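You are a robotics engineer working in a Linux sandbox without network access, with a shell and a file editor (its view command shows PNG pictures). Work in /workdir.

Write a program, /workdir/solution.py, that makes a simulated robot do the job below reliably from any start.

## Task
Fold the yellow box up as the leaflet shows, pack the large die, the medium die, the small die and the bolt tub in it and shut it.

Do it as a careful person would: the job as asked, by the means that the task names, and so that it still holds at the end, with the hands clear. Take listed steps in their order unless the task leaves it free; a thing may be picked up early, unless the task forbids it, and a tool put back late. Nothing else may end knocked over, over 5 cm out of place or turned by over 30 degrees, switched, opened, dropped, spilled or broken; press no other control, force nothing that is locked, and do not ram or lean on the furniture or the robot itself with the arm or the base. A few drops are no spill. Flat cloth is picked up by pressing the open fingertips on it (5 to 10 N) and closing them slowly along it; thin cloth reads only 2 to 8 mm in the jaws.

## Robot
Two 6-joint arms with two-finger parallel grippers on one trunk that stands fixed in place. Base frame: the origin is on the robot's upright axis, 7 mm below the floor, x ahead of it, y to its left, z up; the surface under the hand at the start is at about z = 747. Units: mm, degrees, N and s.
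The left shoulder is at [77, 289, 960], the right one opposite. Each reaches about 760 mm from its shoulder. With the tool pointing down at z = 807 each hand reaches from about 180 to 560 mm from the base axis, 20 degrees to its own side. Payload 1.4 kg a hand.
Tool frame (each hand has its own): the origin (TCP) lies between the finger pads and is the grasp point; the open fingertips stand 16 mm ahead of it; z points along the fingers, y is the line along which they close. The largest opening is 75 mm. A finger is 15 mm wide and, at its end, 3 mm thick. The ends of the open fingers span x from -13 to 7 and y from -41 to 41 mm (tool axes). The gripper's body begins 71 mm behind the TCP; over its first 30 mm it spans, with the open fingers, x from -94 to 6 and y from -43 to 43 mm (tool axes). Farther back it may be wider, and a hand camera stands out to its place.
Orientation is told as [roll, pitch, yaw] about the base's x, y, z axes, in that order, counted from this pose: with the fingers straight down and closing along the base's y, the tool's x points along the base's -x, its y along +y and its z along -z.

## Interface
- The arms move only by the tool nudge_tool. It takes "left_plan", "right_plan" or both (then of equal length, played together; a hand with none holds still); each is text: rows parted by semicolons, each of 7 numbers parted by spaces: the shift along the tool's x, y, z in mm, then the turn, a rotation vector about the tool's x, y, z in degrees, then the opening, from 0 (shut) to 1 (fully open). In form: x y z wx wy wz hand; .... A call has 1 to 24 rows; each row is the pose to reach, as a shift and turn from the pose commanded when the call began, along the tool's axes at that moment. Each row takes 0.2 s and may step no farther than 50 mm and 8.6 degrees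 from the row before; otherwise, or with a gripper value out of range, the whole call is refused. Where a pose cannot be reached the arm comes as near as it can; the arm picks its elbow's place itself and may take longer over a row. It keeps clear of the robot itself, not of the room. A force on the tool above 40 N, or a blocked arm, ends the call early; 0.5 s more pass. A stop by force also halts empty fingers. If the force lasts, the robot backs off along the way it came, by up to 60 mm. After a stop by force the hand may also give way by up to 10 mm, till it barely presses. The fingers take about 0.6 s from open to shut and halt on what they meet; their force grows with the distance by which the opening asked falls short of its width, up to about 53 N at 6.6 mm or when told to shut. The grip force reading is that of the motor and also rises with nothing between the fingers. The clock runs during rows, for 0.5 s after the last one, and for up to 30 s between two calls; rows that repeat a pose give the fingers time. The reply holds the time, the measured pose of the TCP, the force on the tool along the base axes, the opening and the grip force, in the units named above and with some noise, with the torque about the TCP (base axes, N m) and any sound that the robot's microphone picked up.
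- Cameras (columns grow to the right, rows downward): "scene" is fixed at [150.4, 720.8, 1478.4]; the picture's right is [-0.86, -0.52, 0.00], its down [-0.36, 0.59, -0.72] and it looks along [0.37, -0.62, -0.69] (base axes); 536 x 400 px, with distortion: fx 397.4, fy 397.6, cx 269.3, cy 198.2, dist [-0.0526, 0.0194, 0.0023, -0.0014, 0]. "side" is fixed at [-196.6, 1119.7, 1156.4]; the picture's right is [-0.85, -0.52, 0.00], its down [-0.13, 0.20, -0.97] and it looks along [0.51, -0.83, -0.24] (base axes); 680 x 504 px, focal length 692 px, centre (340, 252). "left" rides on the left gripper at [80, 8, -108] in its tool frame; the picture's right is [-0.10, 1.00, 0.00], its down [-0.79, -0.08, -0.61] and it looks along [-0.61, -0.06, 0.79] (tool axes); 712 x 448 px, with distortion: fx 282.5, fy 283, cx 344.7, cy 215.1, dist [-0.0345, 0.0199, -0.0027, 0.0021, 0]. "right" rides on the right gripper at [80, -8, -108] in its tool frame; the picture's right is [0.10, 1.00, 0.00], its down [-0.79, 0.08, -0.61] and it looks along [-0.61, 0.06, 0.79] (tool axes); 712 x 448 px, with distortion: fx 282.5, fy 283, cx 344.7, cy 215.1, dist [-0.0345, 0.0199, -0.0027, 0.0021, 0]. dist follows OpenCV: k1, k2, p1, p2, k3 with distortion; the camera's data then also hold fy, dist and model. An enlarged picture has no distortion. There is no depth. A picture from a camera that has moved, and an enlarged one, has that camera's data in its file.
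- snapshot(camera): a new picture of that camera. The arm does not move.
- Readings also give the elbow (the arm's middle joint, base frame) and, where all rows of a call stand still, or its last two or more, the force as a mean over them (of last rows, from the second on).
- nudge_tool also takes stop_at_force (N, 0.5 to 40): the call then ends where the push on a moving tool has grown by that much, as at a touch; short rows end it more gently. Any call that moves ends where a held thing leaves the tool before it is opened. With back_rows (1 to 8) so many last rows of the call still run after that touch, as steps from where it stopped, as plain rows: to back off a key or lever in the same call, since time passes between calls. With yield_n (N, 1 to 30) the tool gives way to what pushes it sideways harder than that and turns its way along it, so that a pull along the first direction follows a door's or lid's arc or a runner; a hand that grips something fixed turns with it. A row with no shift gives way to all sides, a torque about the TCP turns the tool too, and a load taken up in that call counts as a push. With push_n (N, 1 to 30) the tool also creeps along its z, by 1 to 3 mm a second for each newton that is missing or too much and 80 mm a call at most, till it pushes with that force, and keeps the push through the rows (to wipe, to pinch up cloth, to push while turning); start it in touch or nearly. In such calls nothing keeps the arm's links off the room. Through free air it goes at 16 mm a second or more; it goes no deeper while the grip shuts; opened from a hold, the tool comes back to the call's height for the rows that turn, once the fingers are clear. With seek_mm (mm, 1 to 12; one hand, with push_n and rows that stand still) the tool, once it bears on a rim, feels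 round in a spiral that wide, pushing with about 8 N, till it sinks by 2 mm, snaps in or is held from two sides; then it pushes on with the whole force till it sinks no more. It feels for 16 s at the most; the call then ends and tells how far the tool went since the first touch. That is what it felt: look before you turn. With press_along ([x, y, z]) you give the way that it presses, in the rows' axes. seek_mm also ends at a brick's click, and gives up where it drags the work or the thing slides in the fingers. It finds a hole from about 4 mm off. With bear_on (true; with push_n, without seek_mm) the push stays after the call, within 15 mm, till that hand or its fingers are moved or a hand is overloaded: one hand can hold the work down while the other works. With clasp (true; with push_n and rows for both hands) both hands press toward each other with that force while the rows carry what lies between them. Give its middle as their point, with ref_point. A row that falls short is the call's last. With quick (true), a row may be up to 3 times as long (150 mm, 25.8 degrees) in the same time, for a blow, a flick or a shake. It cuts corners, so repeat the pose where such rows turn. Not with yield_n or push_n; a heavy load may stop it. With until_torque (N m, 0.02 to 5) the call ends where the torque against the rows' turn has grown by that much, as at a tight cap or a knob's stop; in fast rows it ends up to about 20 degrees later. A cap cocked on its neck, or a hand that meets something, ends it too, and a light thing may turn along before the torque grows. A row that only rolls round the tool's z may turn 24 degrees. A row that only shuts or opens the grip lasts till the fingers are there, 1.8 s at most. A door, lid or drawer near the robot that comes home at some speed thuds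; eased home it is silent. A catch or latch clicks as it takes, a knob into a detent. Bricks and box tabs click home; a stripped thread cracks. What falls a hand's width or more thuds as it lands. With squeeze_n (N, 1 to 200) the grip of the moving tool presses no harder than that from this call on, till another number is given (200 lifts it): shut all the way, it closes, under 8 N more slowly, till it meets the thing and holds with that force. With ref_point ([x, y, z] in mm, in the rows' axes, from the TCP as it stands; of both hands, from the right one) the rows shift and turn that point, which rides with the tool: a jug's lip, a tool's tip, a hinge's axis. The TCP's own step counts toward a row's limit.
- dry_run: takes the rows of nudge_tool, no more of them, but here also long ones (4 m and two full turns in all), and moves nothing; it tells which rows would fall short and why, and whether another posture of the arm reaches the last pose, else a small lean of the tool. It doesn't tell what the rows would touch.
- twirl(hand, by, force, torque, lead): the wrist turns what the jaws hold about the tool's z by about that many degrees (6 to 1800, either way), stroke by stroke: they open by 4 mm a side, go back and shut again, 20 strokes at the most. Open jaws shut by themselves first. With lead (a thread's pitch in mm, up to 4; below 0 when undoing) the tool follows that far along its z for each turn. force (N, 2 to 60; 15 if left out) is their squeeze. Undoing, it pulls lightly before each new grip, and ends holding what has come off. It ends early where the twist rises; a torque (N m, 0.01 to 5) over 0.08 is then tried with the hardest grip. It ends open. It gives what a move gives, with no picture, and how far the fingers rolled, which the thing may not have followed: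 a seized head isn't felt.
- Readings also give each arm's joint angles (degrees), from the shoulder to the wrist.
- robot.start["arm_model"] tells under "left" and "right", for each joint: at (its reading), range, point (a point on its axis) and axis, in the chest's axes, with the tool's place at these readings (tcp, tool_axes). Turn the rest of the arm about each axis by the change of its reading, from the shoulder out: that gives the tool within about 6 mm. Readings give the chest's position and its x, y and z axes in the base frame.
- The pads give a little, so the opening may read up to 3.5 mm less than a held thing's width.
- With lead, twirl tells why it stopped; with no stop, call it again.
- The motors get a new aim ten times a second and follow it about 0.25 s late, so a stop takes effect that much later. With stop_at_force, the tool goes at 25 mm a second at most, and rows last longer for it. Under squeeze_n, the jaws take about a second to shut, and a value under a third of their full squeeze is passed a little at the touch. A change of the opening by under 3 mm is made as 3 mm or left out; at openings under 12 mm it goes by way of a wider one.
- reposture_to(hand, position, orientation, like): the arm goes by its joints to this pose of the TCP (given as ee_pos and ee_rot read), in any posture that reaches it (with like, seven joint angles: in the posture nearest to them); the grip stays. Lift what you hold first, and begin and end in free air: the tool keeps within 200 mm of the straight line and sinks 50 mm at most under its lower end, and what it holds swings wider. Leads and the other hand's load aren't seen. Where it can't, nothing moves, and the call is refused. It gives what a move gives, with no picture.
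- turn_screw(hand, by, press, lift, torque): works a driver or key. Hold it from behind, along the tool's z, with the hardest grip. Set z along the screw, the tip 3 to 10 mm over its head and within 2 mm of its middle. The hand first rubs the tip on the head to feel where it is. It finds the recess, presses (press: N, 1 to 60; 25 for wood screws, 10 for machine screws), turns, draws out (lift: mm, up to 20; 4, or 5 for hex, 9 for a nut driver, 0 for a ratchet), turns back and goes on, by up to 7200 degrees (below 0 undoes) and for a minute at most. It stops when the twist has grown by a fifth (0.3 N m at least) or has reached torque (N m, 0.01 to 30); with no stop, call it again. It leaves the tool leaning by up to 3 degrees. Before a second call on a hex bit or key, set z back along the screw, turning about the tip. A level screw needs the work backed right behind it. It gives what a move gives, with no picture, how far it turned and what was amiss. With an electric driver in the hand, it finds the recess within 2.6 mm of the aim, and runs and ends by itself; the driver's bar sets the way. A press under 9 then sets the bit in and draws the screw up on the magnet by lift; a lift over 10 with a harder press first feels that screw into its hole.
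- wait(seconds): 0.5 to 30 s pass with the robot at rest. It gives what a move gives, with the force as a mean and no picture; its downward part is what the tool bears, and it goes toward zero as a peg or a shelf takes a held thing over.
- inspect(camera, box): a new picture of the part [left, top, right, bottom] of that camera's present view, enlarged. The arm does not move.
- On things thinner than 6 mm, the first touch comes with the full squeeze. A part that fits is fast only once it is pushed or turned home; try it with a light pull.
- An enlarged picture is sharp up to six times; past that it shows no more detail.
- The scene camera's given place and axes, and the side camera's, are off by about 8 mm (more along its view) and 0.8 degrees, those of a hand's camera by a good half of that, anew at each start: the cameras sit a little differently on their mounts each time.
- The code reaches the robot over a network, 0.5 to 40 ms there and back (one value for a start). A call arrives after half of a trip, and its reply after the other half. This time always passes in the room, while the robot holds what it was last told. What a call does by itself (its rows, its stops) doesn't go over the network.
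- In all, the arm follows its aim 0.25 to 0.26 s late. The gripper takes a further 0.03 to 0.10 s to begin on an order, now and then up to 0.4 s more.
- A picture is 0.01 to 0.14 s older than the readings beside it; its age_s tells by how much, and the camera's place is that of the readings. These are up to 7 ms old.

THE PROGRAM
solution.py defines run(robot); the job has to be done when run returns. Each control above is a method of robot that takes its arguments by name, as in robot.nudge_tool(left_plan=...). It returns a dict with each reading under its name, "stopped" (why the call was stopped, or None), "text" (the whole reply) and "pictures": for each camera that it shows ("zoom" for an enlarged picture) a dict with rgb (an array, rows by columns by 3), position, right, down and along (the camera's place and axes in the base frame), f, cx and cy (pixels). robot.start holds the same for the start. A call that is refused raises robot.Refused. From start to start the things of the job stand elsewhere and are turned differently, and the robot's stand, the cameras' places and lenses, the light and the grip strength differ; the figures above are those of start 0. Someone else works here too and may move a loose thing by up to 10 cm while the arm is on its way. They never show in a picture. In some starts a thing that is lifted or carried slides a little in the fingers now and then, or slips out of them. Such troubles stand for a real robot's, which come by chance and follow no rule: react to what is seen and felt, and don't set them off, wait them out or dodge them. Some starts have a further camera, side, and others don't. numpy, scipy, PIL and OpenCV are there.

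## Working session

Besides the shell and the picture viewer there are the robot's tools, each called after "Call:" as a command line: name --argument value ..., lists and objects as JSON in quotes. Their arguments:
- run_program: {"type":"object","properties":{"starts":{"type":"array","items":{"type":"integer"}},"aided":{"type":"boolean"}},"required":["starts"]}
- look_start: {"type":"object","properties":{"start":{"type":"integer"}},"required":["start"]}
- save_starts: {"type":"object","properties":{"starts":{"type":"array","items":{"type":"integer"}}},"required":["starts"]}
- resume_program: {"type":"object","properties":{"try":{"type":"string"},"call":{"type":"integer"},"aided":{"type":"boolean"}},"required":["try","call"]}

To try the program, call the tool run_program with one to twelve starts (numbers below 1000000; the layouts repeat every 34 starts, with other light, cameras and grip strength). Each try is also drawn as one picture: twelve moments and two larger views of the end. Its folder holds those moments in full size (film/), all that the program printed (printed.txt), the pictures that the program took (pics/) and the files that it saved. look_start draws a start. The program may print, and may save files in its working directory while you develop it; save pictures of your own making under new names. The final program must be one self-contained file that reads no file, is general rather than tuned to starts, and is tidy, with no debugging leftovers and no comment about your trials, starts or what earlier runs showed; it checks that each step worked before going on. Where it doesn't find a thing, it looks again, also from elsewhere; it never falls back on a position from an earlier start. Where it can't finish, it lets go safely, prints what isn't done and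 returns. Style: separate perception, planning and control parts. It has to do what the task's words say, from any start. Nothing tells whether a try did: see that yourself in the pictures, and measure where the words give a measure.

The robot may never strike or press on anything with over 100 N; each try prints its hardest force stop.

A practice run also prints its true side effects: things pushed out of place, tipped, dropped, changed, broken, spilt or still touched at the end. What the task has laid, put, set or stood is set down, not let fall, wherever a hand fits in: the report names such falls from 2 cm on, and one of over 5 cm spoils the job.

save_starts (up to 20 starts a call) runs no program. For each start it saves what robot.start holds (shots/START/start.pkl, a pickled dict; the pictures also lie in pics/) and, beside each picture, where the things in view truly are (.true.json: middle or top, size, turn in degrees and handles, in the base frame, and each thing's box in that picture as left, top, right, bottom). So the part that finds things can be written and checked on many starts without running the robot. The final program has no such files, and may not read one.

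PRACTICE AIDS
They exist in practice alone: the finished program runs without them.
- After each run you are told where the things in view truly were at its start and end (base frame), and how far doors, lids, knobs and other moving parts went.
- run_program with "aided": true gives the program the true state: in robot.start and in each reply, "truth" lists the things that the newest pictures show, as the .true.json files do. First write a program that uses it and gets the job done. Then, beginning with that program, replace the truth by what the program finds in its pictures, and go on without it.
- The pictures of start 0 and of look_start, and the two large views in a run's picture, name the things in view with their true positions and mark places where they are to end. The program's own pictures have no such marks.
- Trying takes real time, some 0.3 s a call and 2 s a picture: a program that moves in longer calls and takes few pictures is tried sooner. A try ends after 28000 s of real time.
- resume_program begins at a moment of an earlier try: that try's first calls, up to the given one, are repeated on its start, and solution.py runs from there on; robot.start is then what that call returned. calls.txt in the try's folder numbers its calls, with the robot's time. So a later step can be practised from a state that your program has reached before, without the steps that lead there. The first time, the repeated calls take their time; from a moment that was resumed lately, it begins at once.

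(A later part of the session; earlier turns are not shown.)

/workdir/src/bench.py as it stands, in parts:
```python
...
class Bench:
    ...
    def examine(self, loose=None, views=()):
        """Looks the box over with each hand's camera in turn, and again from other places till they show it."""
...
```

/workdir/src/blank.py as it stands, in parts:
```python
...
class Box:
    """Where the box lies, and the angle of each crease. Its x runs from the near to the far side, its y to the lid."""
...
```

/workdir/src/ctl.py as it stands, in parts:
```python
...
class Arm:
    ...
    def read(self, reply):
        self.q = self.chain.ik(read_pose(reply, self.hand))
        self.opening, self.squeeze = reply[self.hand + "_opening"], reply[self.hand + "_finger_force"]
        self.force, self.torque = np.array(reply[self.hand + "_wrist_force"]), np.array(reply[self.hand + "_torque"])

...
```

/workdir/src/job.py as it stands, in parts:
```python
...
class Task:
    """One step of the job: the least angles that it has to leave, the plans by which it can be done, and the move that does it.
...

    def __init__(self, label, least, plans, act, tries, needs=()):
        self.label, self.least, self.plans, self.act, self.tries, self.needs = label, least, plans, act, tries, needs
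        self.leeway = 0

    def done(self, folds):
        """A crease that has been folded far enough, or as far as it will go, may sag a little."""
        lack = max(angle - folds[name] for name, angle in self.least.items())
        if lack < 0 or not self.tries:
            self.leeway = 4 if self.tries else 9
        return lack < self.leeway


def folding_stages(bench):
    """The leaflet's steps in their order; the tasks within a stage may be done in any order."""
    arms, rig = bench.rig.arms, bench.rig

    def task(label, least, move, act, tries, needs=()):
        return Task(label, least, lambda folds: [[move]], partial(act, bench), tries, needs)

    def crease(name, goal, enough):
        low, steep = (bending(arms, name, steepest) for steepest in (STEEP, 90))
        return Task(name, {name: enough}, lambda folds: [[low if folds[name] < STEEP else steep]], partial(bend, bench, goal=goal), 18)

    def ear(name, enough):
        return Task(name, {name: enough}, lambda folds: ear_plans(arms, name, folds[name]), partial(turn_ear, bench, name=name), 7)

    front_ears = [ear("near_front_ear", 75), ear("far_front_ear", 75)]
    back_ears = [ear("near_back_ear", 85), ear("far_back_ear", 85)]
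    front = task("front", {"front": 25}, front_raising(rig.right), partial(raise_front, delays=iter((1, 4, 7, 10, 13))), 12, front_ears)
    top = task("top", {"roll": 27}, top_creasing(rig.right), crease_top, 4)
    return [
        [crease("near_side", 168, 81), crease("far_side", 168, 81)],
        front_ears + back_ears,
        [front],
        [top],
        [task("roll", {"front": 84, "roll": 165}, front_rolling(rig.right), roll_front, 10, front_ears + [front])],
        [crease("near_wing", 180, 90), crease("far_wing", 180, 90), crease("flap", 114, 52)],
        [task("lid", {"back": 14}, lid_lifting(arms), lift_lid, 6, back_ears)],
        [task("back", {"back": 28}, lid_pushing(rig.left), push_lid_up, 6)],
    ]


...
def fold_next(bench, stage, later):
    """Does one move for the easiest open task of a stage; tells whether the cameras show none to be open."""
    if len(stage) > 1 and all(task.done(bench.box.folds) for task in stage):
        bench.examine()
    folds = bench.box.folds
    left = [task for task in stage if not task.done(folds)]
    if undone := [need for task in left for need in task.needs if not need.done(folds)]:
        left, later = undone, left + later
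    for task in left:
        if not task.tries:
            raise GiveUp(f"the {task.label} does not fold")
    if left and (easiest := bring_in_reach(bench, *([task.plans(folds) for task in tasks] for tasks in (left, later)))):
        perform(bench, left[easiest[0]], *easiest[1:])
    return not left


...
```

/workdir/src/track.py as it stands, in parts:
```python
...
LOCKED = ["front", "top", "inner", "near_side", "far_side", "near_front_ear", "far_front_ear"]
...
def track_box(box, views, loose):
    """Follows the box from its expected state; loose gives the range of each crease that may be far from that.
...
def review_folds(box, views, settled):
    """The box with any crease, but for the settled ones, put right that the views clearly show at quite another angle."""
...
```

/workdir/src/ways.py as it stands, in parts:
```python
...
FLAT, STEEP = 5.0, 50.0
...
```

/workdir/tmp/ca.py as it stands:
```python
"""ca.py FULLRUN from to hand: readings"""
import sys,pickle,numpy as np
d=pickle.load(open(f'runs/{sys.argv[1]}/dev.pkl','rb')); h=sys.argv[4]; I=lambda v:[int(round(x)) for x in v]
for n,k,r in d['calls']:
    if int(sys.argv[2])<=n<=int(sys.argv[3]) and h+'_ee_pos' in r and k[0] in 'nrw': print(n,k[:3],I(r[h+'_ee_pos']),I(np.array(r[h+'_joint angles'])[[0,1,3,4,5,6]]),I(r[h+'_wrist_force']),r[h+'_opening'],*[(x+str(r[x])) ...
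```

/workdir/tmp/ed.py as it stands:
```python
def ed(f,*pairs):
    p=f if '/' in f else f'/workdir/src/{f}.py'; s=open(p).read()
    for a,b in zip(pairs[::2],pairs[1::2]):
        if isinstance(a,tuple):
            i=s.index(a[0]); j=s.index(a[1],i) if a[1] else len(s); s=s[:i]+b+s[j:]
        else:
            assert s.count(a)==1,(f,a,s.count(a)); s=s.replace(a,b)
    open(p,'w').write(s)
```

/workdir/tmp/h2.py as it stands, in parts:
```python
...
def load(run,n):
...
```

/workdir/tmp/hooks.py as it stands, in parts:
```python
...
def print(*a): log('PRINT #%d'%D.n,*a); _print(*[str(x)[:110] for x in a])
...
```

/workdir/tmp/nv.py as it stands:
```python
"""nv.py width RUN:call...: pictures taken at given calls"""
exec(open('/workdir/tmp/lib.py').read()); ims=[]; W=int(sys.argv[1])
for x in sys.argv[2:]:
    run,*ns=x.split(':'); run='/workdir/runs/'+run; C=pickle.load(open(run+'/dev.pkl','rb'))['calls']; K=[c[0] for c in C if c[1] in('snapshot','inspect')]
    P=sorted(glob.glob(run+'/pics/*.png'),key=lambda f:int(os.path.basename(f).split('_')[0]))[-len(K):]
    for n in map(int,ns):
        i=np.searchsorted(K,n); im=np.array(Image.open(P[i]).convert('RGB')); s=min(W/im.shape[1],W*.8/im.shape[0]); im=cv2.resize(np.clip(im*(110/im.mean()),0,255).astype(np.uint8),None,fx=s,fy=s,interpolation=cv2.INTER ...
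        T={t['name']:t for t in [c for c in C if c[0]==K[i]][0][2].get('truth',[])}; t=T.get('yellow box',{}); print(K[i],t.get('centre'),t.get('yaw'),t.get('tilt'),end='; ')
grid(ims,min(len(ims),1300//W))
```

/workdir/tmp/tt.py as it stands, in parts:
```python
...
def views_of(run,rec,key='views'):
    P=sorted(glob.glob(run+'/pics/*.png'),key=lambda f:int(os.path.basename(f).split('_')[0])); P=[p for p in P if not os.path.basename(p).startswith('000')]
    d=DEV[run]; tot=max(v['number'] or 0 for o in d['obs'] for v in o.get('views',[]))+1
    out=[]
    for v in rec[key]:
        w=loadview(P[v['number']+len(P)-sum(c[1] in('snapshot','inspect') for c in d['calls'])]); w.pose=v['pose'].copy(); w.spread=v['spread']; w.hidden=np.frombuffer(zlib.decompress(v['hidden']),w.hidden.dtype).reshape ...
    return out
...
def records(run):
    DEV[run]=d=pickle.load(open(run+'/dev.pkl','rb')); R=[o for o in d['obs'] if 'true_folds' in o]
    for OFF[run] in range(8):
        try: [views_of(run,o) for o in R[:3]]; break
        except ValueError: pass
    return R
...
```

```bash
cd /workdir && python tmp/ca.py 161_start670 852 866 left; python tmp/ca.py 161_start670 852 862 right; cat > tmp/w.py <<'EOF'
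import pickle,sys
for r in sys.argv[1:]:
    C=pickle.load(open('runs/'+r+'/dev.pkl','rb'))['calls']; print(r)
    for c in [c for c in C if c[2].get('truth') and c[1] in('snapshot','inspect')][-7:]:
        print(' ',c[0],[(t['name'][11:],t.get('now'),round(t['centre'][2])) for t in c[2]['truth'] if any(k in t['name'] for k in('lid','back wall')) or t['name']=='yellow box'])
EOF
python tmp/w.py 161_start670 161_start648 161_start647;  python tmp/nv.py 640 161_start670:867:872:874:875 161_start648:842:843:844:845
```

```text
852 nud [369, 54, 840] [24, 27, 113, 21, 63, 41] [-1, 0, 0] 0.0 
853 nud [369, 54, 840] [24, 27, 113, 21, 63, 41] [0, -1, -1] 0.0 
854 nud [369, 54, 840] [24, 27, 113, 21, 63, 41] [0, 0, -2] 0.0 
855 nud [368, 57, 837] [24, 27, 113, 22, 64, 40] [0, 1, -2] 0.0 
857 nud [369, 49, 822] [24, 30, 113, 17, 63, 42] [-2, 6, 11] 0.0 
859 nud [369, 49, 821] [24, 30, 113, 17, 63, 42] [-2, 5, 12] 0.0 
860 nud [372, 40, 815] [25, 32, 111, 17, 62, 43] [-1, 1, -1] 0.0 stopped in row 6 (left hand): the force on the tool passed i
861 nud [372, 40, 814] [25, 32, 111, 17, 62, 43] [-3, 2, 3] 15.8 
862 nud [369, 43, 875] [25, 25, 106, 31, 63, 44] [1, 1, -4] 16.1 
863 nud [369, 43, 875] [25, 25, 106, 31, 63, 44] [2, 1, -3] 16.1 
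864 nud [369, 43, 875] [25, 25, 106, 31, 63, 44] [0, 1, -2] 16.1 
865 nud [369, 43, 875] [25, 25, 106, 31, 63, 44] [1, 0, -2] 16.1 
866 rep [369, 43, 875] [25, 25, 106, 31, 63, 44] [0, 0, -3] 16.1 
852 nud [385, -50, 859] [21, 37, 94, 40, 50, 16] [-6, -1, 1] 0.0 
853 nud [385, -49, 860] [21, 37, 94, 40, 50, 16] [-2, -1, -2] 0.0 
854 nud [388, -50, 862] [21, 37, 93, 40, 50, 16] [-2, 0, -2] 0.0 
855 nud [380, -11, 828] [26, 41, 94, 31, 51, 23] [-4, -6, 2] 0.0 
857 nud [380, -20, 812] [26, 42, 96, 29, 52, 21] [2, -1, 2] 0.0 
859 nud [393, -94, 858] [15, 37, 93, 46, 49, 7] [-1, 1, -2] 0.0 
860 nud [393, -94, 858] [15, 37, 93, 46, 49, 7] [0, 1, 1] 0.0 stopped in row 6 (left hand): the force on the tool passed i
861 nud [393, -94, 858] [15, 37, 93, 46, 49, 7] [0, 0, 0] 0.0 
862 nud [393, -94, 858] [15, 37, 93, 46, 49, 7] [0, 1, 0] 0.0 
161_start670
  849 [('', None, 749), ('lid', 65.9, 823), ('lid flap', 52.7, 840), ('right lid wing', 98.2, 808), ('left lid wing', 96.2, 808), ('back wall', 90.5, 773)]
  856 [('', None, 749), ('lid flap', 112.7, 825), ('lid', 73.8, 821), ('right lid wing', 98.2, 805), ('left lid wing', 96.2, 805), ('back wall', 85.1, 773)]
  858 [('', None, 749), ('lid flap', 111.9, 801), ('lid', 79.4, 808), ('back wall', 90.5, 773), ('right lid wing', 98.2, 791), ('left lid wing', 95.8, 791)]
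  869 [('', None, 749), ('lid', 92.9, 796), ('left lid wing', 95.8, 778), ('back wall', 87.4, 773), ('lid flap', 86.7, 776)]
  873 [('', None, 749), ('lid', 92.9, 796), ('lid flap', 86.7, 776), ('left lid wing', 95.8, 778), ('right lid wing', 98.1, 778)]
  874 [('', None, 749), ('lid', 92.9, 796), ('lid flap', 86.7, 776), ('left lid wing', 95.8, 778), ('right lid wing', 98.1, 778)]
  875 [('', None, 749), ('lid', 92.9, 796), ('lid flap', 86.7, 776), ('left lid wing', 95.8, 778), ('right lid wing', 98.1, 778)]
161_start648
  829 [('', None, 737), ('lid', 64.7, 813), ('lid flap', 63.2, 829), ('right lid wing', 95.5, 798), ('left lid wing', 97.2, 798), ('back wall', 90.5, 761)]
  834 [('', None, 737), ('lid flap', 121.1, 816), ('lid', 72.7, 810), ('right lid wing', 95.5, 795), ('left lid wing', 97.2, 795), ('back wall', 84.9, 761)]
  836 [('', None, 737), ('lid', 86.2, 793), ('lid flap', 116.7, 783), ('right lid wing', 95.5, 775), ('back wall', 86.8, 761), ('left lid wing', 96.5, 776)]
  840 [('', None, 737), ('lid', 92.3, 782), ('lid flap', 88.0, 759), ('right lid wing', 95.5, 764), ('back wall', 90.6, 761), ('left lid wing', 96.4, 764)]
  843 [('', None, 737), ('lid', 93.4, 784), ('lid flap', 86.3, 763), ('back wall', 87.5, 761)]
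  844 [('', None, 737), ('lid', 93.4, 784), ('lid flap', 86.3, 763), ('back wall', 87.5, 761)]
  845 [('', None, 737), ('lid', 93.4, 784), ('lid flap', 86.3, 763), ('back wall', 87.5, 761)]
161_start647
  787 [('', None, 739), ('lid', 65.3, 815), ('lid flap', 51.5, 833), ('right lid wing', 98.4, 799), ('left lid wing', 95.9, 799), ('back wall', 90.5, 763)]
  791 [('', None, 739), ('lid flap', 111.5, 816), ('lid', 73.5, 811), ('right lid wing', 98.4, 796), ('left lid wing', 95.9, 796), ('back wall', 85.0, 763)]
  793 [('', None, 739), ('lid', 87.5, 794), ('lid flap', 101.4, 780), ('back wall', 86.9, 763), ('right lid wing', 97.6, 776), ('left lid wing', 95.3, 776)]
  797 [('', None, 739), ('lid', 92.2, 784), ('lid flap', 88.1, 761), ('right lid wing', 97.6, 766), ('back wall', 90.7, 763), ('left lid wing', 95.3, 766)]
  800 [('', None, 739), ('lid', 94.8, 784), ('lid flap', 85.0, 761), ('back wall', 87.9, 763)]
  801 [('', None, 739), ('lid', 94.8, 784), ('lid flap', 85.0, 761), ('back wall', 87.9, 763)]
  802 [('', None, 739), ('lid', 94.8, 784), ('lid flap', 85.0, 761), ('back wall', 87.9, 763)]
869 [368.0, 44.0, 749.0] 11.0 0; 873 [368.0, 44.0, 749.0] 11.0 0; 874 [368.0, 44.0, 749.0] 11.0 0; 875 [368.0, 44.0, 749.0] 11.0 0; 843 [410.0, -42.0, 737.0] 19.0 0; 843 [410.0, -42.0, 737.0] 19.0 0; 844 [410.0, -42.0, 737.0] 19.0 0; 845 [410.0, -42.0, 737.0] 19.0 0; 
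```

View /workdir/tmp/m.png

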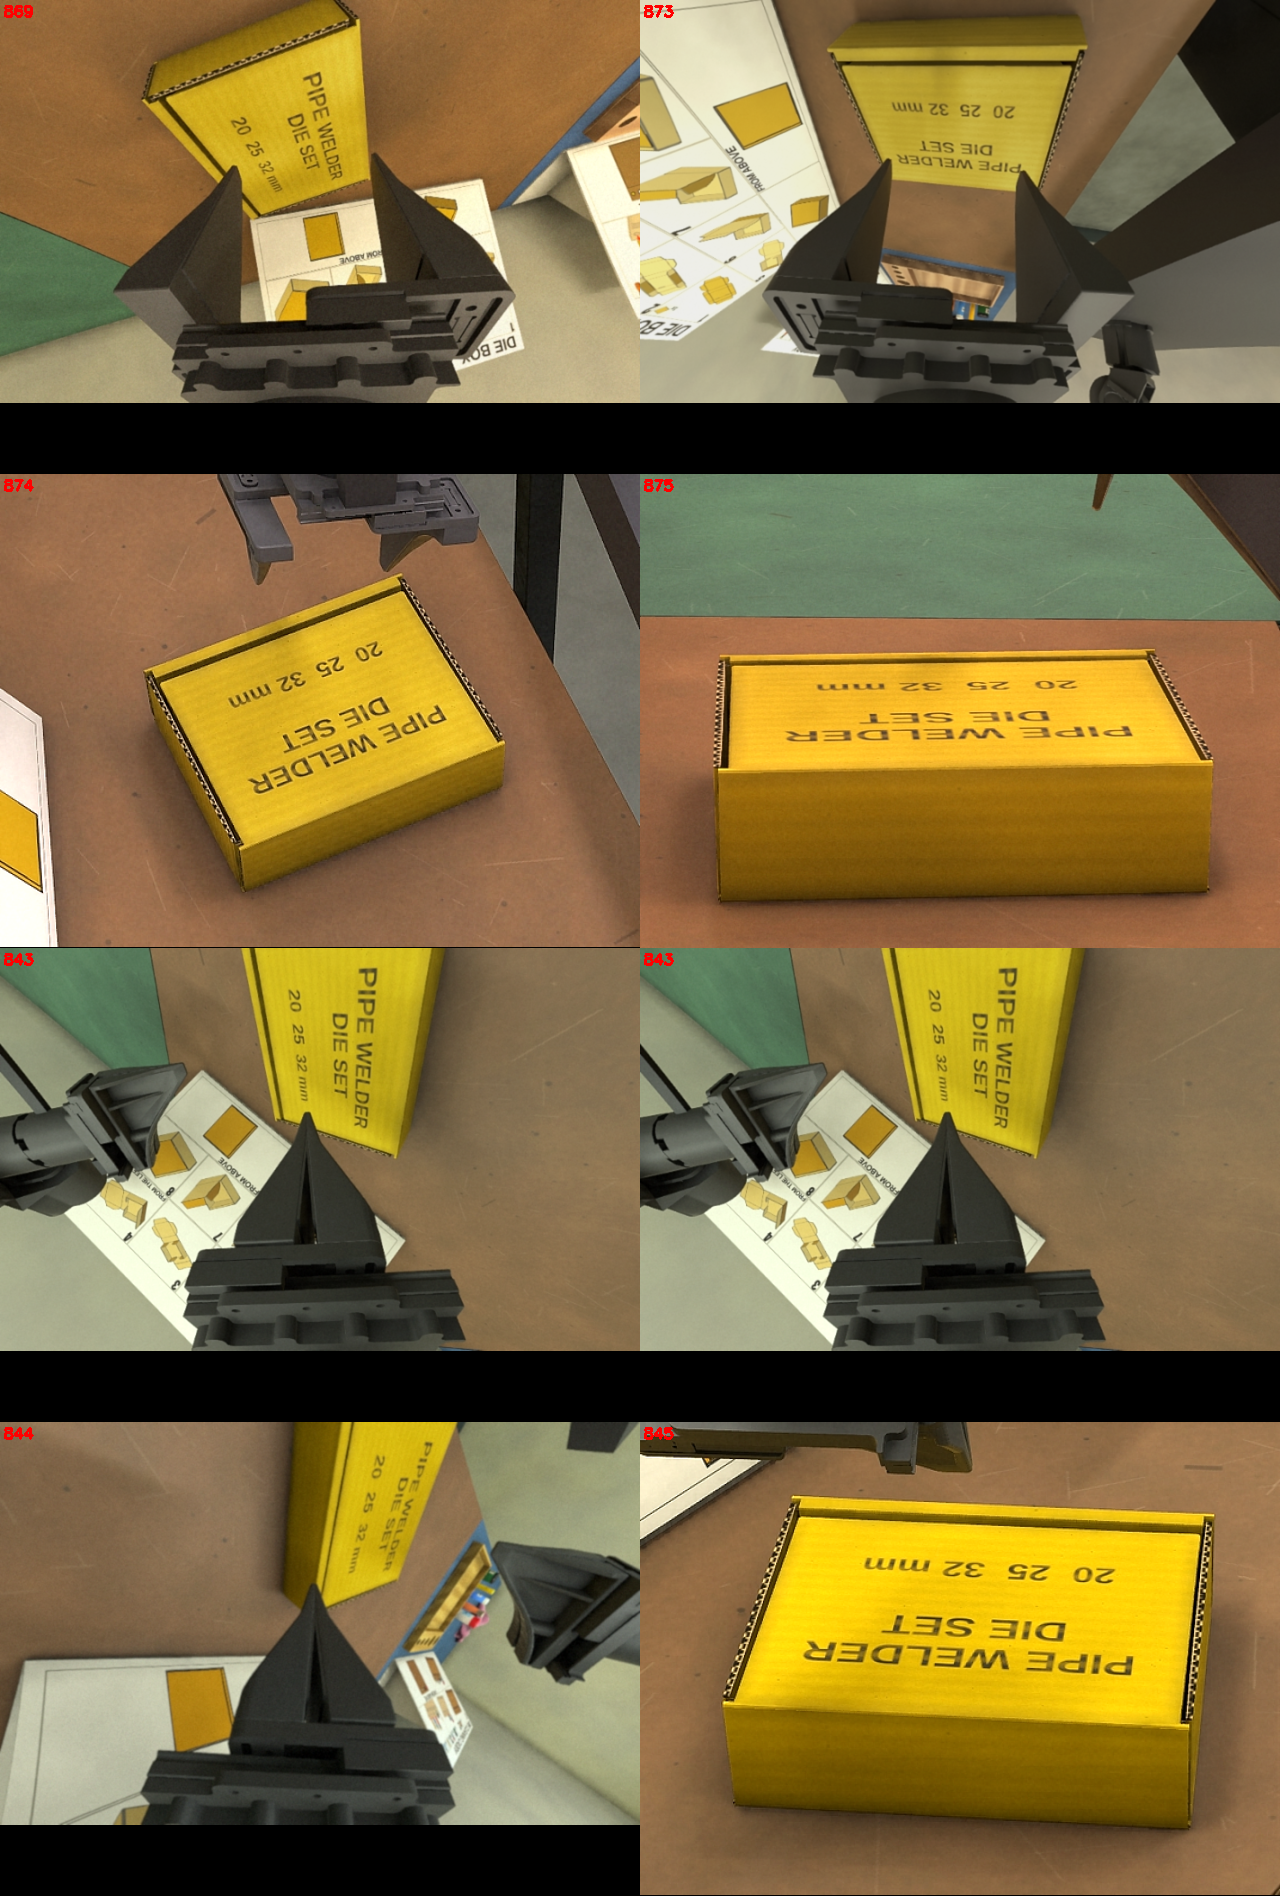

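```bash
cd /workdir && cat > tmp/w.py <<'EOF'
__name__='x'
exec(open('/workdir/tmp/tt.py').read())
for run in sorted(glob.glob('/workdir/runs/161*')):
    R=records(run); out=[]
    for o in R:
        if o.get('review') and o['folds']['near_wing']>60 and o['folds']['back']<8:
            for wrong in (0,-14,14):
              for loose in ({},{'near_wing':(60,112),'far_wing':(60,112)}):
                V=views_of(run,o); F=dict(o['folds']); 
                for n in('near_wing','far_wing'): F[n]=o['true_folds'][n]+wrong
                b=review_folds(track_box(Box(o['pose'],F),V,loose),V,LOCKED)
                out.append('%.0f/%.0f'%tuple(b.folds[n]-o['true_folds'][n] for n in('near_wing','far_wing')))
              out.append('|')
            break
    print(run[-3:],*out)
EOF
time python tmp/w.py
```

```text
647 4/0 4/0 | -1/-1 4/0 | 5/2 4/0 |
648 3/0 4/-0 | -0/-1 4/-0 | 5/4 4/-0 |
649 3/0 4/1 | 3/1 4/1 | 4/11 4/1 |
650 1/-1 5/-1 | -15/-2 5/-1 | 7/-1 5/-1 |
652 3/-0 3/-0 | -9/-1 3/-0 | 5/0 3/-0 |
654 -0/0 -0/0 | -0/0 -0/0 | -0/0 -0/0 |
655 -0/-1 -0/3 | -0/3 -0/3 | 4/5 -0/3 |
670 -0/-0 0/-0 | -0/-0 0/-0 | 13/1 0/-0 |
673 4/-0 5/-0 | 5/-1 5/-0 | 5/2 5/-0 |
674 3/-0 3/-1 | 4/-1 4/-1 | 4/0 4/-1 |
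676 0/0 0/0 | 0/-2 0/0 | 0/14 0/0 |
677 -0/-0 -0/-0 | -0/0 -0/-0 | -0/-0 -0/-0 |
real	3m8.060s
user	4m41.475s
sys	0m0.615s
```

```bash
cd /workdir && cat > tmp/e.py <<'EOF'
exec(open('tmp/ed.py').read())
ed('job',
'''tries, needs=()):
        self.label, self.least, self.plans, self.act, self.tries, self.needs = label, least, plans, act, tries, needs
        self.leeway = 0
''','''tries, needs=(), sag=4):
        self.label, self.least, self.plans, self.act, self.tries, self.needs = label, least, plans, act, tries, needs
        self.sag, self.leeway = sag, 0
''',
"self.leeway = 4 if self.tries else 9","self.leeway = self.sag if self.tries else 9",
"def crease(name, goal, enough):","def crease(name, goal, enough, sag=4):",
'''        return Task(name, {name: enough}, lambda folds: [[low if folds[name] < STEEP else steep]], partial(bend, bench, goal=goal), 18)
''','''        act = partial(bend, bench, goal=goal)
        return Task(name, {name: enough}, lambda folds: [[low if folds[name] < STEEP else steep]], act, 18, sag=sag)
''',
'''crease("near_wing", 180, 90), crease("far_wing", 180, 90)''','''crease("near_wing", 180, 90.5, sag=0), crease("far_wing", 180, 90.5, sag=0)''',
'''    """Does one move for the easiest open task of a stage; tells whether the cameras show none to be open."""
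    if len(stage) > 1 and all(task.done(bench.box.folds) for task in stage):
        bench.examine()
''','''    """Does one move for the easiest open task of a stage; tells whether the cameras show none to be open.

    At the stage's end, the creases that may not sag are measured afresh."""
    if len(stage) > 1 and all(task.done(bench.box.folds) for task in stage):
        bench.examine({name: (angle - 30, angle + 22) for task in stage if not task.sag for name, angle in task.least.items()})
''')
EOF
python tmp/e.py; grep -n "Task\|leeway" tmp/hooks.py | cut -c1-160; python tmp/mk.py final && python tmp/un.py; python tmp/mk.py DROP=1 && echo built
```

```text
2664 lines
unused def run
['run']
long [] comments ['# ====================================================================================================', '# Models: poses, the arms, the box and the room', '# ====================================================================================================', '# ====================================================================================================', '# Perception: the box, the table and the items in the pictures, and the calibration', '# ====================================================================================================', '# ====================================================================================================', '# Planning: free routes, ways to make each move, and places for the box and the items', '# ====================================================================================================', '# ====================================================================================================', '# Control: the soft arms, and the moves that fold, pack and shut the box', '# ====================================================================================================',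 '# ====================================================================================================', '# The job: the steps in their order, each checked before the next', '# ===================================================================================================='] prints 3
2841 lines
built
```

Call:
run_program --starts '[680,685,687,689,690,691,692,693,695,696,697,698]' --aided true

```text
start 680: the program ran to its end; ended at 1927 s after 910 calls; force stops 0; side effects: none; picture: runs/162_start680/film.png
truly, at the start (base frame, mm): yellow box middle [499.0, 177.0, 748.0], turned 2.0 degrees; large die middle [520.0, -139.0, 763.0], turned 152.0 degrees; yellow box inside top [498.0, 179.0, 750.0], turned 2.0 degrees; medium die middle [669.0, -88.0, 762.0], turned -169.0 degrees; small die middle [420.0, -53.0, 761.0], turned -62.0 degrees; bolt tub middle [431.0, -197.0, 762.0], turned 60.0 degrees; yellow box left side middle [388.0, 174.0, 748.0], turned to 0.0 degrees (shut 90.0, open 0.0); yellow box left back ear middle [386.0, 270.0, 748.0], turned to 0.0 degrees (shut 90.0, open 0.0); yellow box left front ear middle [391.0, 77.0, 748.0], turned to -0.0 degrees (shut 90.0, open 0.0); yellow box back wall middle [496.0, 273.0, 748.0], turned to -0.0 degrees (shut 90.0, open 0.0); yellow box left lid wing middle [393.0, 364.0, 748.0], turned to 0.0 degrees (shut 90.0, open 0.0); yellow box front wall middle [501.0, 82.0, 748.0], turned to -0.0 degrees (shut 90.0, open 0.0); yellow box wall top middle [502.0, 54.0, 748.0], turned to -0.0 degrees (shut 90.0, open 0.0); yellow box inner wall middle [503.0, 27.0, 748.0], turned to 0.0 degrees (shut 90.0, open 0.0); yellow box lid middle [494.0, 364.0, 748.0], turned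 to -0.0 degrees (shut 90.0, open 0.0); yellow box right side middle [609.0, 180.0, 748.0], turned to 0.0 degrees (shut 90.0, open 0.0)
truly, at the end (base frame, mm): yellow box middle [397.0, 61.0, 748.0], turned 0.0 degrees; large die middle [359.0, 86.0, 766.0], turned -8.0 degrees; yellow box inside top [398.0, 62.0, 750.0], turned 0.0 degrees; medium die middle [435.0, 86.0, 765.0], turned -108.0 degrees; small die middle [434.0, 36.0, 764.0], turned 88.0 degrees; bolt tub middle [361.0, 39.0, 765.0], turned 151.0 degrees; yellow box back wall middle [398.0, 133.0, 773.0], turned to 87.8 degrees (shut 90.0, open 0.0); yellow box left back ear middle [338.0, 129.0, 773.0], turned to 89.4 degrees (shut 90.0, open 0.0); yellow box right back ear middle [458.0, 128.0, 773.0], turned to 89.9 degrees (shut 90.0, open 0.0); caddy middle [454.0, 693.0, 760.0], turned -83.0 degrees; yellow box lid middle [398.0, 67.0, 793.0], turned to 95.0 degrees (shut 90.0, open 0.0); yellow box left lid wing middle [318.0, 66.0, 775.0], turned to 96.3 degrees (shut 90.0, open 0.0); yellow box right lid wing middle [477.0, 65.0, 775.0], turned to 96.9 degrees (shut 90.0, open 0.0); yellow box left side middle [311.0, 61.0, 773.0], turned to 89.6 degrees (shut 90.0, open 0.0); yellow box right side middle [484.0, 60.0, 773.0], turned to 89.7 degrees (shut 90.0, open 0.0); yellow box wall top middle [397.0, -8.0, 796.0], turned to 89.8 degrees (shut 90.0, open 0.0)
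truly, parts that move: yellow box left side turns from 90 (shut) to 0 (open) degrees: 0 at the start, 0 to 139 on the way, 89.6 at the end; yellow box left back ear turns from 90 (shut) to 0 (open) degrees: 0 at the start, -9.2 to 164 on the way, 89.4 at the end; yellow box left front ear turns from 90 (shut) to 0 (open) degrees: -0 at the start, -9.2 to 159.1 on the way, 89.6 at the end; yellow box back wall turns from 90 (shut) to 0 (open) degrees: -0 at the start, -0.7 to 90.6 on the way, 87.8 at the end; yellow box left lid wing turns from 90 (shut) to 0 (open) degrees: 0 at the start, 0 to 164.1 on the way, 96.3 at the end; yellow box front wall turns from 90 (shut) to 0 (open) degrees: -0 at the start, -4 to 90.9 on the way, 89.4 at the end; yellow box wall top turns from 90 (shut) to 0 (open) degrees: -0 at the start, -0.4 to 97.6 on the way, 89.8 at the end; yellow box inner wall turns from 90 (shut) to 0 (open) degrees: 0 at the start, 0 to 99.2 on the way, 89.4 at the end
The box is folded, packed and shut.

start 685: the program ran to its end; ended at 1535 s after 780 calls; force stops 0; side effects: none; picture: runs/162_start685/film.png
truly, at the start (base frame, mm): yellow box middle [435.0, 94.0, 736.0], turned -28.0 degrees; large die middle [593.0, -89.0, 751.0], turned 166.0 degrees; yellow box inside top [436.0, 96.0, 737.0], turned -28.0 degrees; medium die middle [335.0, -105.0, 749.0], turned -46.0 degrees; small die middle [478.0, -168.0, 748.0], turned -178.0 degrees; bolt tub middle [626.0, -168.0, 750.0], turned 85.0 degrees; yellow box left front ear middle [292.0, 59.0, 736.0], turned to -0.0 degrees (shut 90.0, open 0.0); yellow box left side middle [337.0, 146.0, 736.0], turned to 0.0 degrees (shut 90.0, open 0.0); yellow box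 front wall middle [391.0, 9.0, 736.0], turned to -0.0 degrees (shut 90.0, open 0.0); yellow box wall top middle [378.0, -15.0, 736.0], turned to -0.0 degrees (shut 90.0, open 0.0); yellow box inner wall middle [366.0, -39.0, 736.0], turned to 0.0 degrees (shut 90.0, open 0.0); yellow box left back ear middle [382.0, 230.0, 736.0], turned to 0.0 degrees (shut 90.0, open 0.0); yellow box back wall middle [480.0, 179.0, 736.0], turned to -0.0 degrees (shut 90.0, open 0.0); yellow box right front ear middle [488.0, -43.0, 736.0], turned to -0.0 degrees (shut 90.0, open 0.0); yellow box right side middle [533.0, 43.0, 736.0], turned to 0.0 degrees (shut 90.0, open 0.0); yellow box left lid wing middle [435.0, 308.0, 736.0], turned to 0.0 degrees (shut 90.0, open 0.0)
truly, at the end (base frame, mm): yellow box middle [392.0, 18.0, 736.0], turned -1.0 degrees; large die middle [425.0, 44.0, 754.0], turned -174.0 degrees; yellow box inside top [392.0, 20.0, 737.0], turned -1.0 degrees; medium die middle [354.0, 45.0, 752.0], turned 16.0 degrees; caddy middle [516.0, 643.0, 747.0], turned -93.0 degrees; yellow box left front ear middle [334.0, -49.0, 760.0], turned to 89.6 degrees (shut 90.0, open 0.0); yellow box wall top middle [391.0, -50.0, 784.0], turned to 90.6 degrees (shut 90.0, open 0.0); yellow box front wall middle [391.0, -54.0, 760.0], turned to 89.4 degrees (shut 90.0, open 0.0); yellow box inner wall middle [391.0, -47.0, 760.0], turned to 88.6 degrees (shut 90.0, open 0.0); yellow box lid flap middle [391.0, -42.0, 758.0], turned to 84.7 degrees (shut 90.0, open 0.0); yellow box right front ear middle [448.0, -51.0, 760.0], turned to 89.6 degrees (shut 90.0, open 0.0)
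truly, parts that move: yellow box left front ear turns from 90 (shut) to 0 (open) degrees: -0 at the start, -24.1 to 160.1 on the way, 89.6 at the end; yellow box left side turns from 90 (shut) to 0 (open) degrees: 0 at the start, 0 to 147.4 on the way, 89.7 at the end; yellow box front wall turns from 90 (shut) to 0 (open) degrees: -0 at the start, -3.1 to 90.6 on the way, 89.4 at the end; yellow box wall top turns from 90 (shut) to 0 (open) degrees: -0 at the start, -0.2 to 97.7 on the way, 90.6 at the end; yellow box inner wall turns from 90 (shut) to 0 (open) degrees: 0 at the start, -1.3 to 108.6 on the way, 88.6 at the end; yellow box left back ear turns from 90 (shut) to 0 (open) degrees: 0 at the start, -24.3 to 164.6 on the way, 90.1 at the end; yellow box back wall turns from 90 (shut) to 0 (open) degrees: -0 at the start, -2.5 to 90.6 on the way, 87.6 at the end; yellow box right front ear turns from 90 (shut) to 0 (open) degrees: -0 at the start, -28.6 to 153.2 on the way, 89.6 at the end
The box is folded, packed and shut.

start 687: the program ran to its end; ended at 1878 s after 904 calls; force stops 0; side effects: none; picture: runs/162_start687/film.png
truly, at the start (base frame, mm): yellow box middle [483.0, 167.0, 750.0], turned 19.0 degrees; large die middle [570.0, -85.0, 765.0], turned 109.0 degrees; yellow box inside top [483.0, 169.0, 751.0], turned 19.0 degrees; medium die middle [538.0, -234.0, 763.0], turned 4.0 degrees; small die middle [447.0, -81.0, 762.0], turned 117.0 degrees; bolt tub middle [356.0, -157.0, 764.0], turned 23.0 degrees; yellow box left side middle [379.0, 132.0, 750.0], turned to 0.0 degrees (shut 90.0, open 0.0); yellow box left back ear middle [348.0, 222.0, 750.0], turned to 0.0 degrees (shut 90.0, open 0.0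); yellow box left front ear middle [410.0, 40.0, 750.0], turned to -0.0 degrees (shut 90.0, open 0.0); yellow box left lid wing middle [328.0, 315.0, 750.0], turned to 0.0 degrees (shut 90.0, open 0.0); yellow box back wall middle [453.0, 258.0, 750.0], turned to -0.0 degrees (shut 90.0, open 0.0); yellow box front wall middle [514.0, 76.0, 750.0], turned to -0.0 degrees (shut 90.0, open 0.0); yellow box wall top middle [523.0, 51.0, 750.0], turned to -0.0 degrees (shut 90.0, open 0.0); yellow box lid middle [424.0, 344.0, 750.0], turned to -0.0 degrees (shut 90.0, open 0.0); yellow box inner wall middle [531.0, 25.0, 750.0], turned to 0.0 degrees (shut 90.0, open 0.0); yellow box right side middle [588.0, 203.0, 750.0], turned to 0.0 degrees (shut 90.0, open 0.0)
truly, at the end (base frame, mm): yellow box middle [406.0, 28.0, 750.0], turned -1.0 degrees; large die middle [441.0, 50.0, 768.0], turned 169.0 degrees; yellow box inside top [406.0, 30.0, 751.0], turned -1.0 degrees; medium die middle [370.0, 54.0, 766.0], turned -154.0 degrees; small die middle [443.0, 8.0, 765.0], turned -81.0 degrees; bolt tub middle [368.0, 7.0, 767.0], turned 113.0 degrees; yellow box left back ear middle [348.0, 98.0, 774.0], turned to 89.8 degrees (shut 90.0, open 0.0); yellow box back wall middle [408.0, 101.0, 774.0], turned to 87.6 degrees (shut 90.0, open 0.0); yellow box left lid wing middle [325.0, 35.0, 777.0], turned to 92.3 degrees (shut 90.0, open 0.0); yellow box left side middle [319.0, 30.0, 774.0], turned to 89.9 degrees (shut 90.0, open 0.0); yellow box right back ear middle [467.0, 95.0, 774.0], turned to 89.8 degrees (shut 90.0, open 0.0); yellow box left front ear middle [347.0, -39.0, 774.0], turned to 89.6 degrees (shut 90.0, open 0.0); yellow box lid middle [406.0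, 35.0, 795.0], turned to 95.1 degrees (shut 90.0, open 0.0); yellow box wall top middle [404.0, -41.0, 798.0], turned to 90.9 degrees (shut 90.0, open 0.0); yellow box front wall middle [404.0, -44.0, 774.0], turned to 89.4 degrees (shut 90.0, open 0.0); yellow box inner wall middle [404.0, -37.0, 774.0], turned to 88.2 degrees (shut 90.0, open 0.0)
truly, parts that move: yellow box left side turns from 90 (shut) to 0 (open) degrees: 0 at the start, 0 to 141.5 on the way, 89.9 at the end; yellow box left back ear turns from 90 (shut) to 0 (open) degrees: 0 at the start, -12.3 to 164.4 on the way, 89.8 at the end; yellow box left front ear turns from 90 (shut) to 0 (open) degrees: -0 at the start, -12.3 to 159.2 on the way, 89.6 at the end; yellow box left lid wing turns from 90 (shut) to 0 (open) degrees: 0 at the start, 0 to 160.2 on the way, 92.3 at the end; yellow box back wall turns from 90 (shut) to 0 (open) degrees: -0 at the start, -4.6 to 90.6 on the way, 87.6 at the end; yellow box front wall turns from 90 (shut) to 0 (open) degrees: -0 at the start, -4.5 to 91.8 on the way, 89.4 at the end; yellow box wall top turns from 90 (shut) to 0 (open) degrees: -0 at the start, -0.3 to 97.7 on the way, 90.9 at the end; yellow box lid turns from 90 (shut) to 0 (open) degrees: -0 at the start, -0.7 to 95.3 on the way, 95.1 at the end
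The box is folded, packed and shut.

start 689: the program ran to its end; ended at 1673 s after 853 calls; force stops 1, the hardest at 40 N; side effects: none; picture: runs/162_start689/film.png
truly, at the start (base frame, mm): yellow box middle [479.0, 133.0, 732.0], turned -6.0 degrees; large die middle [534.0, -87.0, 747.0], turned 179.0 degrees; yellow box inside top [479.0, 134.0, 733.0], turned -6.0 degrees; medium die middle [631.0, -113.0, 745.0], turned -131.0 degrees; small die middle [438.0, -178.0, 744.0], turned 42.0 degrees; bolt tub middle [515.0, -175.0, 746.0], turned -110.0 degrees; yellow box left side middle [368.0, 144.0, 732.0], turned to -0.0 degrees (shut 90.0, open 0.0); yellow box left front ear middle [359.0, 47.0, 732.0], turned to -0.0 degrees (shut 90.0, open 0.0); yellow box left back ear middle [378.0, 238.0, 732.0], turned to 0.0 degrees (shut 90.0, open 0.0); yellow box front wall middle [469.0, 37.0, 732.0], turned to -0.0 degrees (shut 90.0, open 0.0); yellow box back wall middle [488.0, 228.0, 732.0], turned to -0.0 degrees (shut 90.0, open 0.0); yellow box wall top middle [466.0, 10.0, 732.0], turned to -0.0 degrees (shut 90.0, open 0.0); yellow box inner wall middle [464.0, -17.0, 732.0], turned to 0.0 degrees (shut 90.0, open 0.0); yellow box left lid wing middle [398.0, 331.0, 732.0], turned to 0.0 degrees (shut 90.0, open 0.0); yellow box right side middle [589.0, 122.0, 732.0], turned to 0.0 degrees (shut 90.0, open 0.0); yellow box lid middle [497.0, 318.0, 732.0], turned to -0.0 degrees (shut 90.0, open 0.0)
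truly, at the end (base frame, mm): yellow box middle [437.0, 20.0, 732.0], turned -1.0 degrees; large die middle [400.0, 45.0, 750.0], turned -161.0 degrees; yellow box inside top [437.0, 22.0, 733.0], turned -1.0 degrees; medium die middle [470.0, 41.0, 748.0], turned -100.0 degrees; small die middle [471.0, -8.0, 747.0], turned 132.0 degrees; bolt tub middle [420.0, -9.0, 749.0], turned -61.0 degrees; yellow box left back ear middle [378.0, 89.0, 756.0], turned to 90.5 degrees (shut 90.0, open 0.0); yellow box wall top middle [436.0, -48.0, 780.0], turned to 91.4 degrees (shut 90.0, open 0.0); yellow box front wall middle [436.0, -52.0, 756.0], turned to 89.4 degrees (shut 90.0, open 0.0); yellow box left front ear middle [379.0, -47.0, 756.0], turned to 89.6 degrees (shut 90.0, open 0.0); yellow box inner wall middle [436.0, -45.0, 756.0], turned to 87.7 degrees (shut 90.0, open 0.0); yellow box lid flap middle [436.0, -40.0, 754.0], turned to 85.1 degrees (shut 90.0, open 0.0); yellow box back wall middle [438.0, 93.0, 756.0], turned to 88.0 degrees (shut 90.0, open 0.0); yellow box right front ear middle [493.0, -49.0, 756.0], turned to 89.6 degrees (shut 90.0, open 0.0); yellow box left lid wing middle [356.0, 26.0, 758.0], turned to 93.5 degrees (shut 90.0, open 0.0); yellow box left side middle [350.0, 21.0, 756.0], turned to 89.7 degrees (shut 90.0, open 0.0)
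truly, parts that move: yellow box left side turns from 90 (shut) to 0 (open) degrees: -0 at the start, -0 to 143.1 on the way, 89.7 at the end; yellow box left front ear turns from 90 (shut) to 0 (open) degrees: -0 at the start, -15.9 to 159.9 on the way, 89.6 at the end; yellow box left back ear turns from 90 (shut) to 0 (open) degrees: 0 at the start, -15.9 to 165.2 on the way, 90.5 at the end; yellow box front wall turns from 90 (shut) to 0 (open) degrees: -0 at the start, -6.1 to 91.7 on the way, 89.4 at the end; yellow box back wall turns from 90 (shut) to 0 (open) degrees: -0 at the start, -1.2 to 90.6 on the way, 88 at the end; yellow box wall top turns from 90 (shut) to 0 (open) degrees: -0 at the start, -0.2 to 98 on the way, 91.4 at the end; yellow box inner wall turns from 90 (shut) to 0 (open) degrees: 0 at the start, -1.6 to 101.7 on the way, 87.7 at the end; yellow box left lid wing turns from 90 (shut) to 0 (open) degrees: 0 at the start, 0 to 157.7 on the way, 93.5 at the end
Trying again: stopped in row 22 (left hand): the force on the tool passed its limit at 40 N (the readings are from after the
The box is folded, packed and shut.

start 690: the program ran to its end; ended at 1665 s after 838 calls; force stops 0; side effects: none; picture: runs/162_start690/film.png
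truly, at the start (base frame, mm): yellow box middle [433.0, 79.0, 733.0], turned 8.0 degrees; large die middle [606.0, -165.0, 748.0], turned -45.0 degrees; yellow box inside top [433.0, 81.0, 734.0], turned 8.0 degrees; medium die middle [403.0, -212.0, 746.0], turned 47.0 degrees; small die middle [490.0, -215.0, 745.0], turned 85.0 degrees; bolt tub middle [366.0, -135.0, 747.0], turned 47.0 degrees; yellow box left side middle [324.0, 64.0, 733.0], turned to 0.0 degrees (shut 90.0, open 0.0); yellow box left front ear middle [337.0, -32.0, 733.0], turned to -0.0 degrees (shut 90.0, open 0.0); yellow box left back ear middle [311.0, 159.0, 733.0], turned to 0.0 degrees (shut 90.0, open 0.0); yellow box front wall middle [446.0, -15.0, 733.0], turned to -0.0 degrees (shut 90.0, open 0.0); yellow box wall top middle [450.0, -43.0, 733.0], turned to -0.0 degrees (shut 90.0, open 0.0); yellow box back wall middle [420.0, 174.0, 733.0], turned to -0.0 degrees (shut 90.0, open 0.0); yellow box inner wall middle [454.0, -69.0, 733.0], turned to 0.0 degrees (shut 90.0, open 0.0); yellow box left lid wing middle [309.0, 253.0, 733.0], turned to 0.0 degrees (shut 90.0, open 0.0); yellow box lid middle [408.0, 264.0, 733.0], turned to -0.0 degrees (shut 90.0, open 0.0); yellow box right side middle [543.0, 94.0, 733.0], turned to 0.0 degrees (shut 90.0, open 0.0)
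truly, at the end (base frame, mm): yellow box middle [414.0, 5.0, 733.0], turned 20.0 degrees; large die middle [437.0, 42.0, 751.0], turned 45.0 degrees; bolt tub middle [389.0, -35.0, 750.0], turned -124.0 degrees; yellow box left front ear middle [384.0, -79.0, 757.0], turned to 89.6 degrees (shut 90.0, open 0.0); caddy middle [451.0, 637.0, 744.0], turned -90.0 degrees; yellow box back wall middle [389.0, 73.0, 757.0], turned to 87.7 degrees (shut 90.0, open 0.0); yellow box left back ear middle [334.0, 48.0, 757.0], turned to 90.2 degrees (shut 90.0, open 0.0); yellow box right back ear middle [446.0, 89.0, 757.0], turned to 90.3 degrees (shut 90.0, open 0.0); yellow box wall top middle [438.0, -59.0, 781.0], turned to 90.5 degrees (shut 90.0, open 0.0); yellow box left side middle [333.0, -26.0, 757.0], turned to 89.7 degrees (shut 90.0, open 0.0); yellow box front wall middle [439.0, -63.0, 757.0], turned to 89.4 degrees (shut 90.0, open 0.0); yellow box left lid wing middle [337.0, -19.0, 759.0], turned to 94.6 degrees (shut 90.0, open 0.0); yellow box inner wall middle [437.0, -56.0, 757.0], turned to 88.6 degrees (shut 90.0, open 0.0); yellow box lid flap middle [435.0, -52.0, 755.0], turned to 84.6 degrees (shut 90.0, open 0.0)
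truly, parts that move: yellow box left side turns from 90 (shut) to 0 (open) degrees: 0 at the start, 0 to 142.4 on the way, 89.7 at the end; yellow box left front ear turns from 90 (shut) to 0 (open) degrees: -0 at the start, -15.5 to 159.9 on the way, 89.6 at the end; yellow box left back ear turns from 90 (shut) to 0 (open) degrees: 0 at the start, -15.5 to 165 on the way, 90.2 at the end; yellow box front wall turns from 90 (shut) to 0 (open) degrees: -0 at the start, -6.3 to 90.5 on the way, 89.4 at the end; yellow box wall top turns from 90 (shut) to 0 (open) degrees: -0 at the start, -0.3 to 97.6 on the way, 90.5 at the end; yellow box back wall turns from 90 (shut) to 0 (open) degrees: -0 at the start, -1.5 to 90.6 on the way, 87.7 at the end; yellow box inner wall turns from 90 (shut) to 0 (open) degrees: 0 at the start, 0 to 105 on the way, 88.6 at the end; yellow box left lid wing turns from 90 (shut) to 0 (open) degrees: 0 at the start, 0 to 161.7 on the way, 94.6 at the end
The box is folded, packed and shut.

start 691: the program ran to its end; ended at 1893 s after 878 calls; force stops 0; side effects: none; picture: runs/162_start691/film.png
truly, at the start (base frame, mm): yellow box middle [326.0, 104.0, 744.0], turned 50.0 degrees; large die middle [511.0, -81.0, 759.0], turned 87.0 degrees; yellow box inside top [325.0, 105.0, 746.0], turned 50.0 degrees; medium die middle [616.0, -60.0, 758.0], turned -134.0 degrees; small die middle [412.0, -118.0, 757.0], turned 33.0 degrees; bolt tub middle [475.0, -171.0, 758.0], turned -154.0 degrees; yellow box back wall middle [252.0, 165.0, 744.0], turned to -0.0 degrees (shut 90.0, open 0.0); yellow box left side middle [256.0, 19.0, 744.0], turned to 0.0 degrees (shut 90.0, open 0.0); yellow box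 right side middle [396.0, 189.0, 744.0], turned to 0.0 degrees (shut 90.0, open 0.0); yellow box front wall middle [400.0, 43.0, 744.0], turned to -0.0 degrees (shut 90.0, open 0.0); yellow box left back ear middle [182.0, 80.0, 744.0], turned to 0.0 degrees (shut 90.0, open 0.0); yellow box right back ear middle [323.0, 250.0, 744.0], turned to 0.0 degrees (shut 90.0, open 0.0); yellow box wall top middle [421.0, 26.0, 744.0], turned to -0.0 degrees (shut 90.0, open 0.0); yellow box left front ear middle [331.0, -43.0, 744.0], turned to -0.0 degrees (shut 90.0, open 0.0); yellow box right front ear middle [472.0, 127.0, 744.0], turned to -0.0 degrees (shut 90.0, open 0.0); yellow box lid middle [182.0, 223.0, 744.0], turned to -0.0 degrees (shut 90.0, open 0.0)
truly, at the end (base frame, mm): yellow box middle [286.0, -69.0, 772.0], turned -19.0 degrees; large die middle [300.0, 24.0, 768.0], turned 12.0 degrees; yellow box inside top [286.0, -67.0, 772.0], turned -19.0 degrees; medium die middle [526.0, -6.0, 758.0], turned -72.0 degrees; small die middle [414.0, -255.0, 757.0], turned 13.0 degrees; bolt tub middle [475.0, -171.0, 758.0], turned -154.0 degrees; yellow box right front ear middle [322.0, -139.0, 819.0], turned to 89.6 degrees (shut 90.0, open 0.0); yellow box front wall middle [267.0, -123.0, 821.0], turned to 89.4 degrees (shut 90.0, open 0.0); yellow box wall top middle [271.0, -112.0, 842.0], turned to 91.5 degrees (shut 90.0, open 0.0); yellow box inner wall middle [269.0, -117.0, 819.0], turned to 87.6 degrees (shut 90.0, open 0.0); caddy middle [5.0, 512.0, 756.0], turned -52.0 degrees; yellow box lid flap middle [367.0, 170.0, 779.0], turned to 63.6 degrees (shut 90.0, open 0.0); yellow box left front ear middle [214.0, -102.0, 820.0], turned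 to 89.6 degrees (shut 90.0, open 0.0); yellow box left lid wing middle [267.0, 128.0, 771.0], turned to 93.4 degrees (shut 90.0, open 0.0); die box leaflet middle [545.0, 254.0, 875.0], turned -44.0 degrees; yellow box right side middle [370.0, -88.0, 794.0], turned to 90.8 degrees (shut 90.0, open 0.0)
truly, parts that move: yellow box back wall turns from 90 (shut) to 0 (open) degrees: -0 at the start, -1.5 to 37.5 on the way, 22.4 at the end; yellow box left side turns from 90 (shut) to 0 (open) degrees: 0 at the start, 0 to 146.6 on the way, 89.5 at the end; yellow box right side turns from 90 (shut) to 0 (open) degrees: 0 at the start, 0 to 147.6 on the way, 90.8 at the end; yellow box front wall turns from 90 (shut) to 0 (open) degrees: -0 at the start, -7.3 to 90.5 on the way, 89.4 at the end; yellow box left back ear turns from 90 (shut) to 0 (open) degrees: 0 at the start, -22.7 to 164.6 on the way, 92.9 at the end; yellow box right back ear turns from 90 (shut) to 0 (open) degrees: 0 at the start, -27.2 to 163.9 on the way, 87.3 at the end; yellow box wall top turns from 90 (shut) to 0 (open) degrees: -0 at the start, -0.1 to 98.3 on the way, 91.5 at the end; yellow box left front ear turns from 90 (shut) to 0 (open) degrees: -0 at the start, -22.6 to 159.8 on the way, 89.6 at the end
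Trying again: the large die is not where it was
Not done: packing the box, shutting the box (the box is not to be seen on the table)

start 692: the program ran to its end; ended at 2127 s after 999 calls; force stops 0; side effects: none; picture: runs/162_start692/film.png
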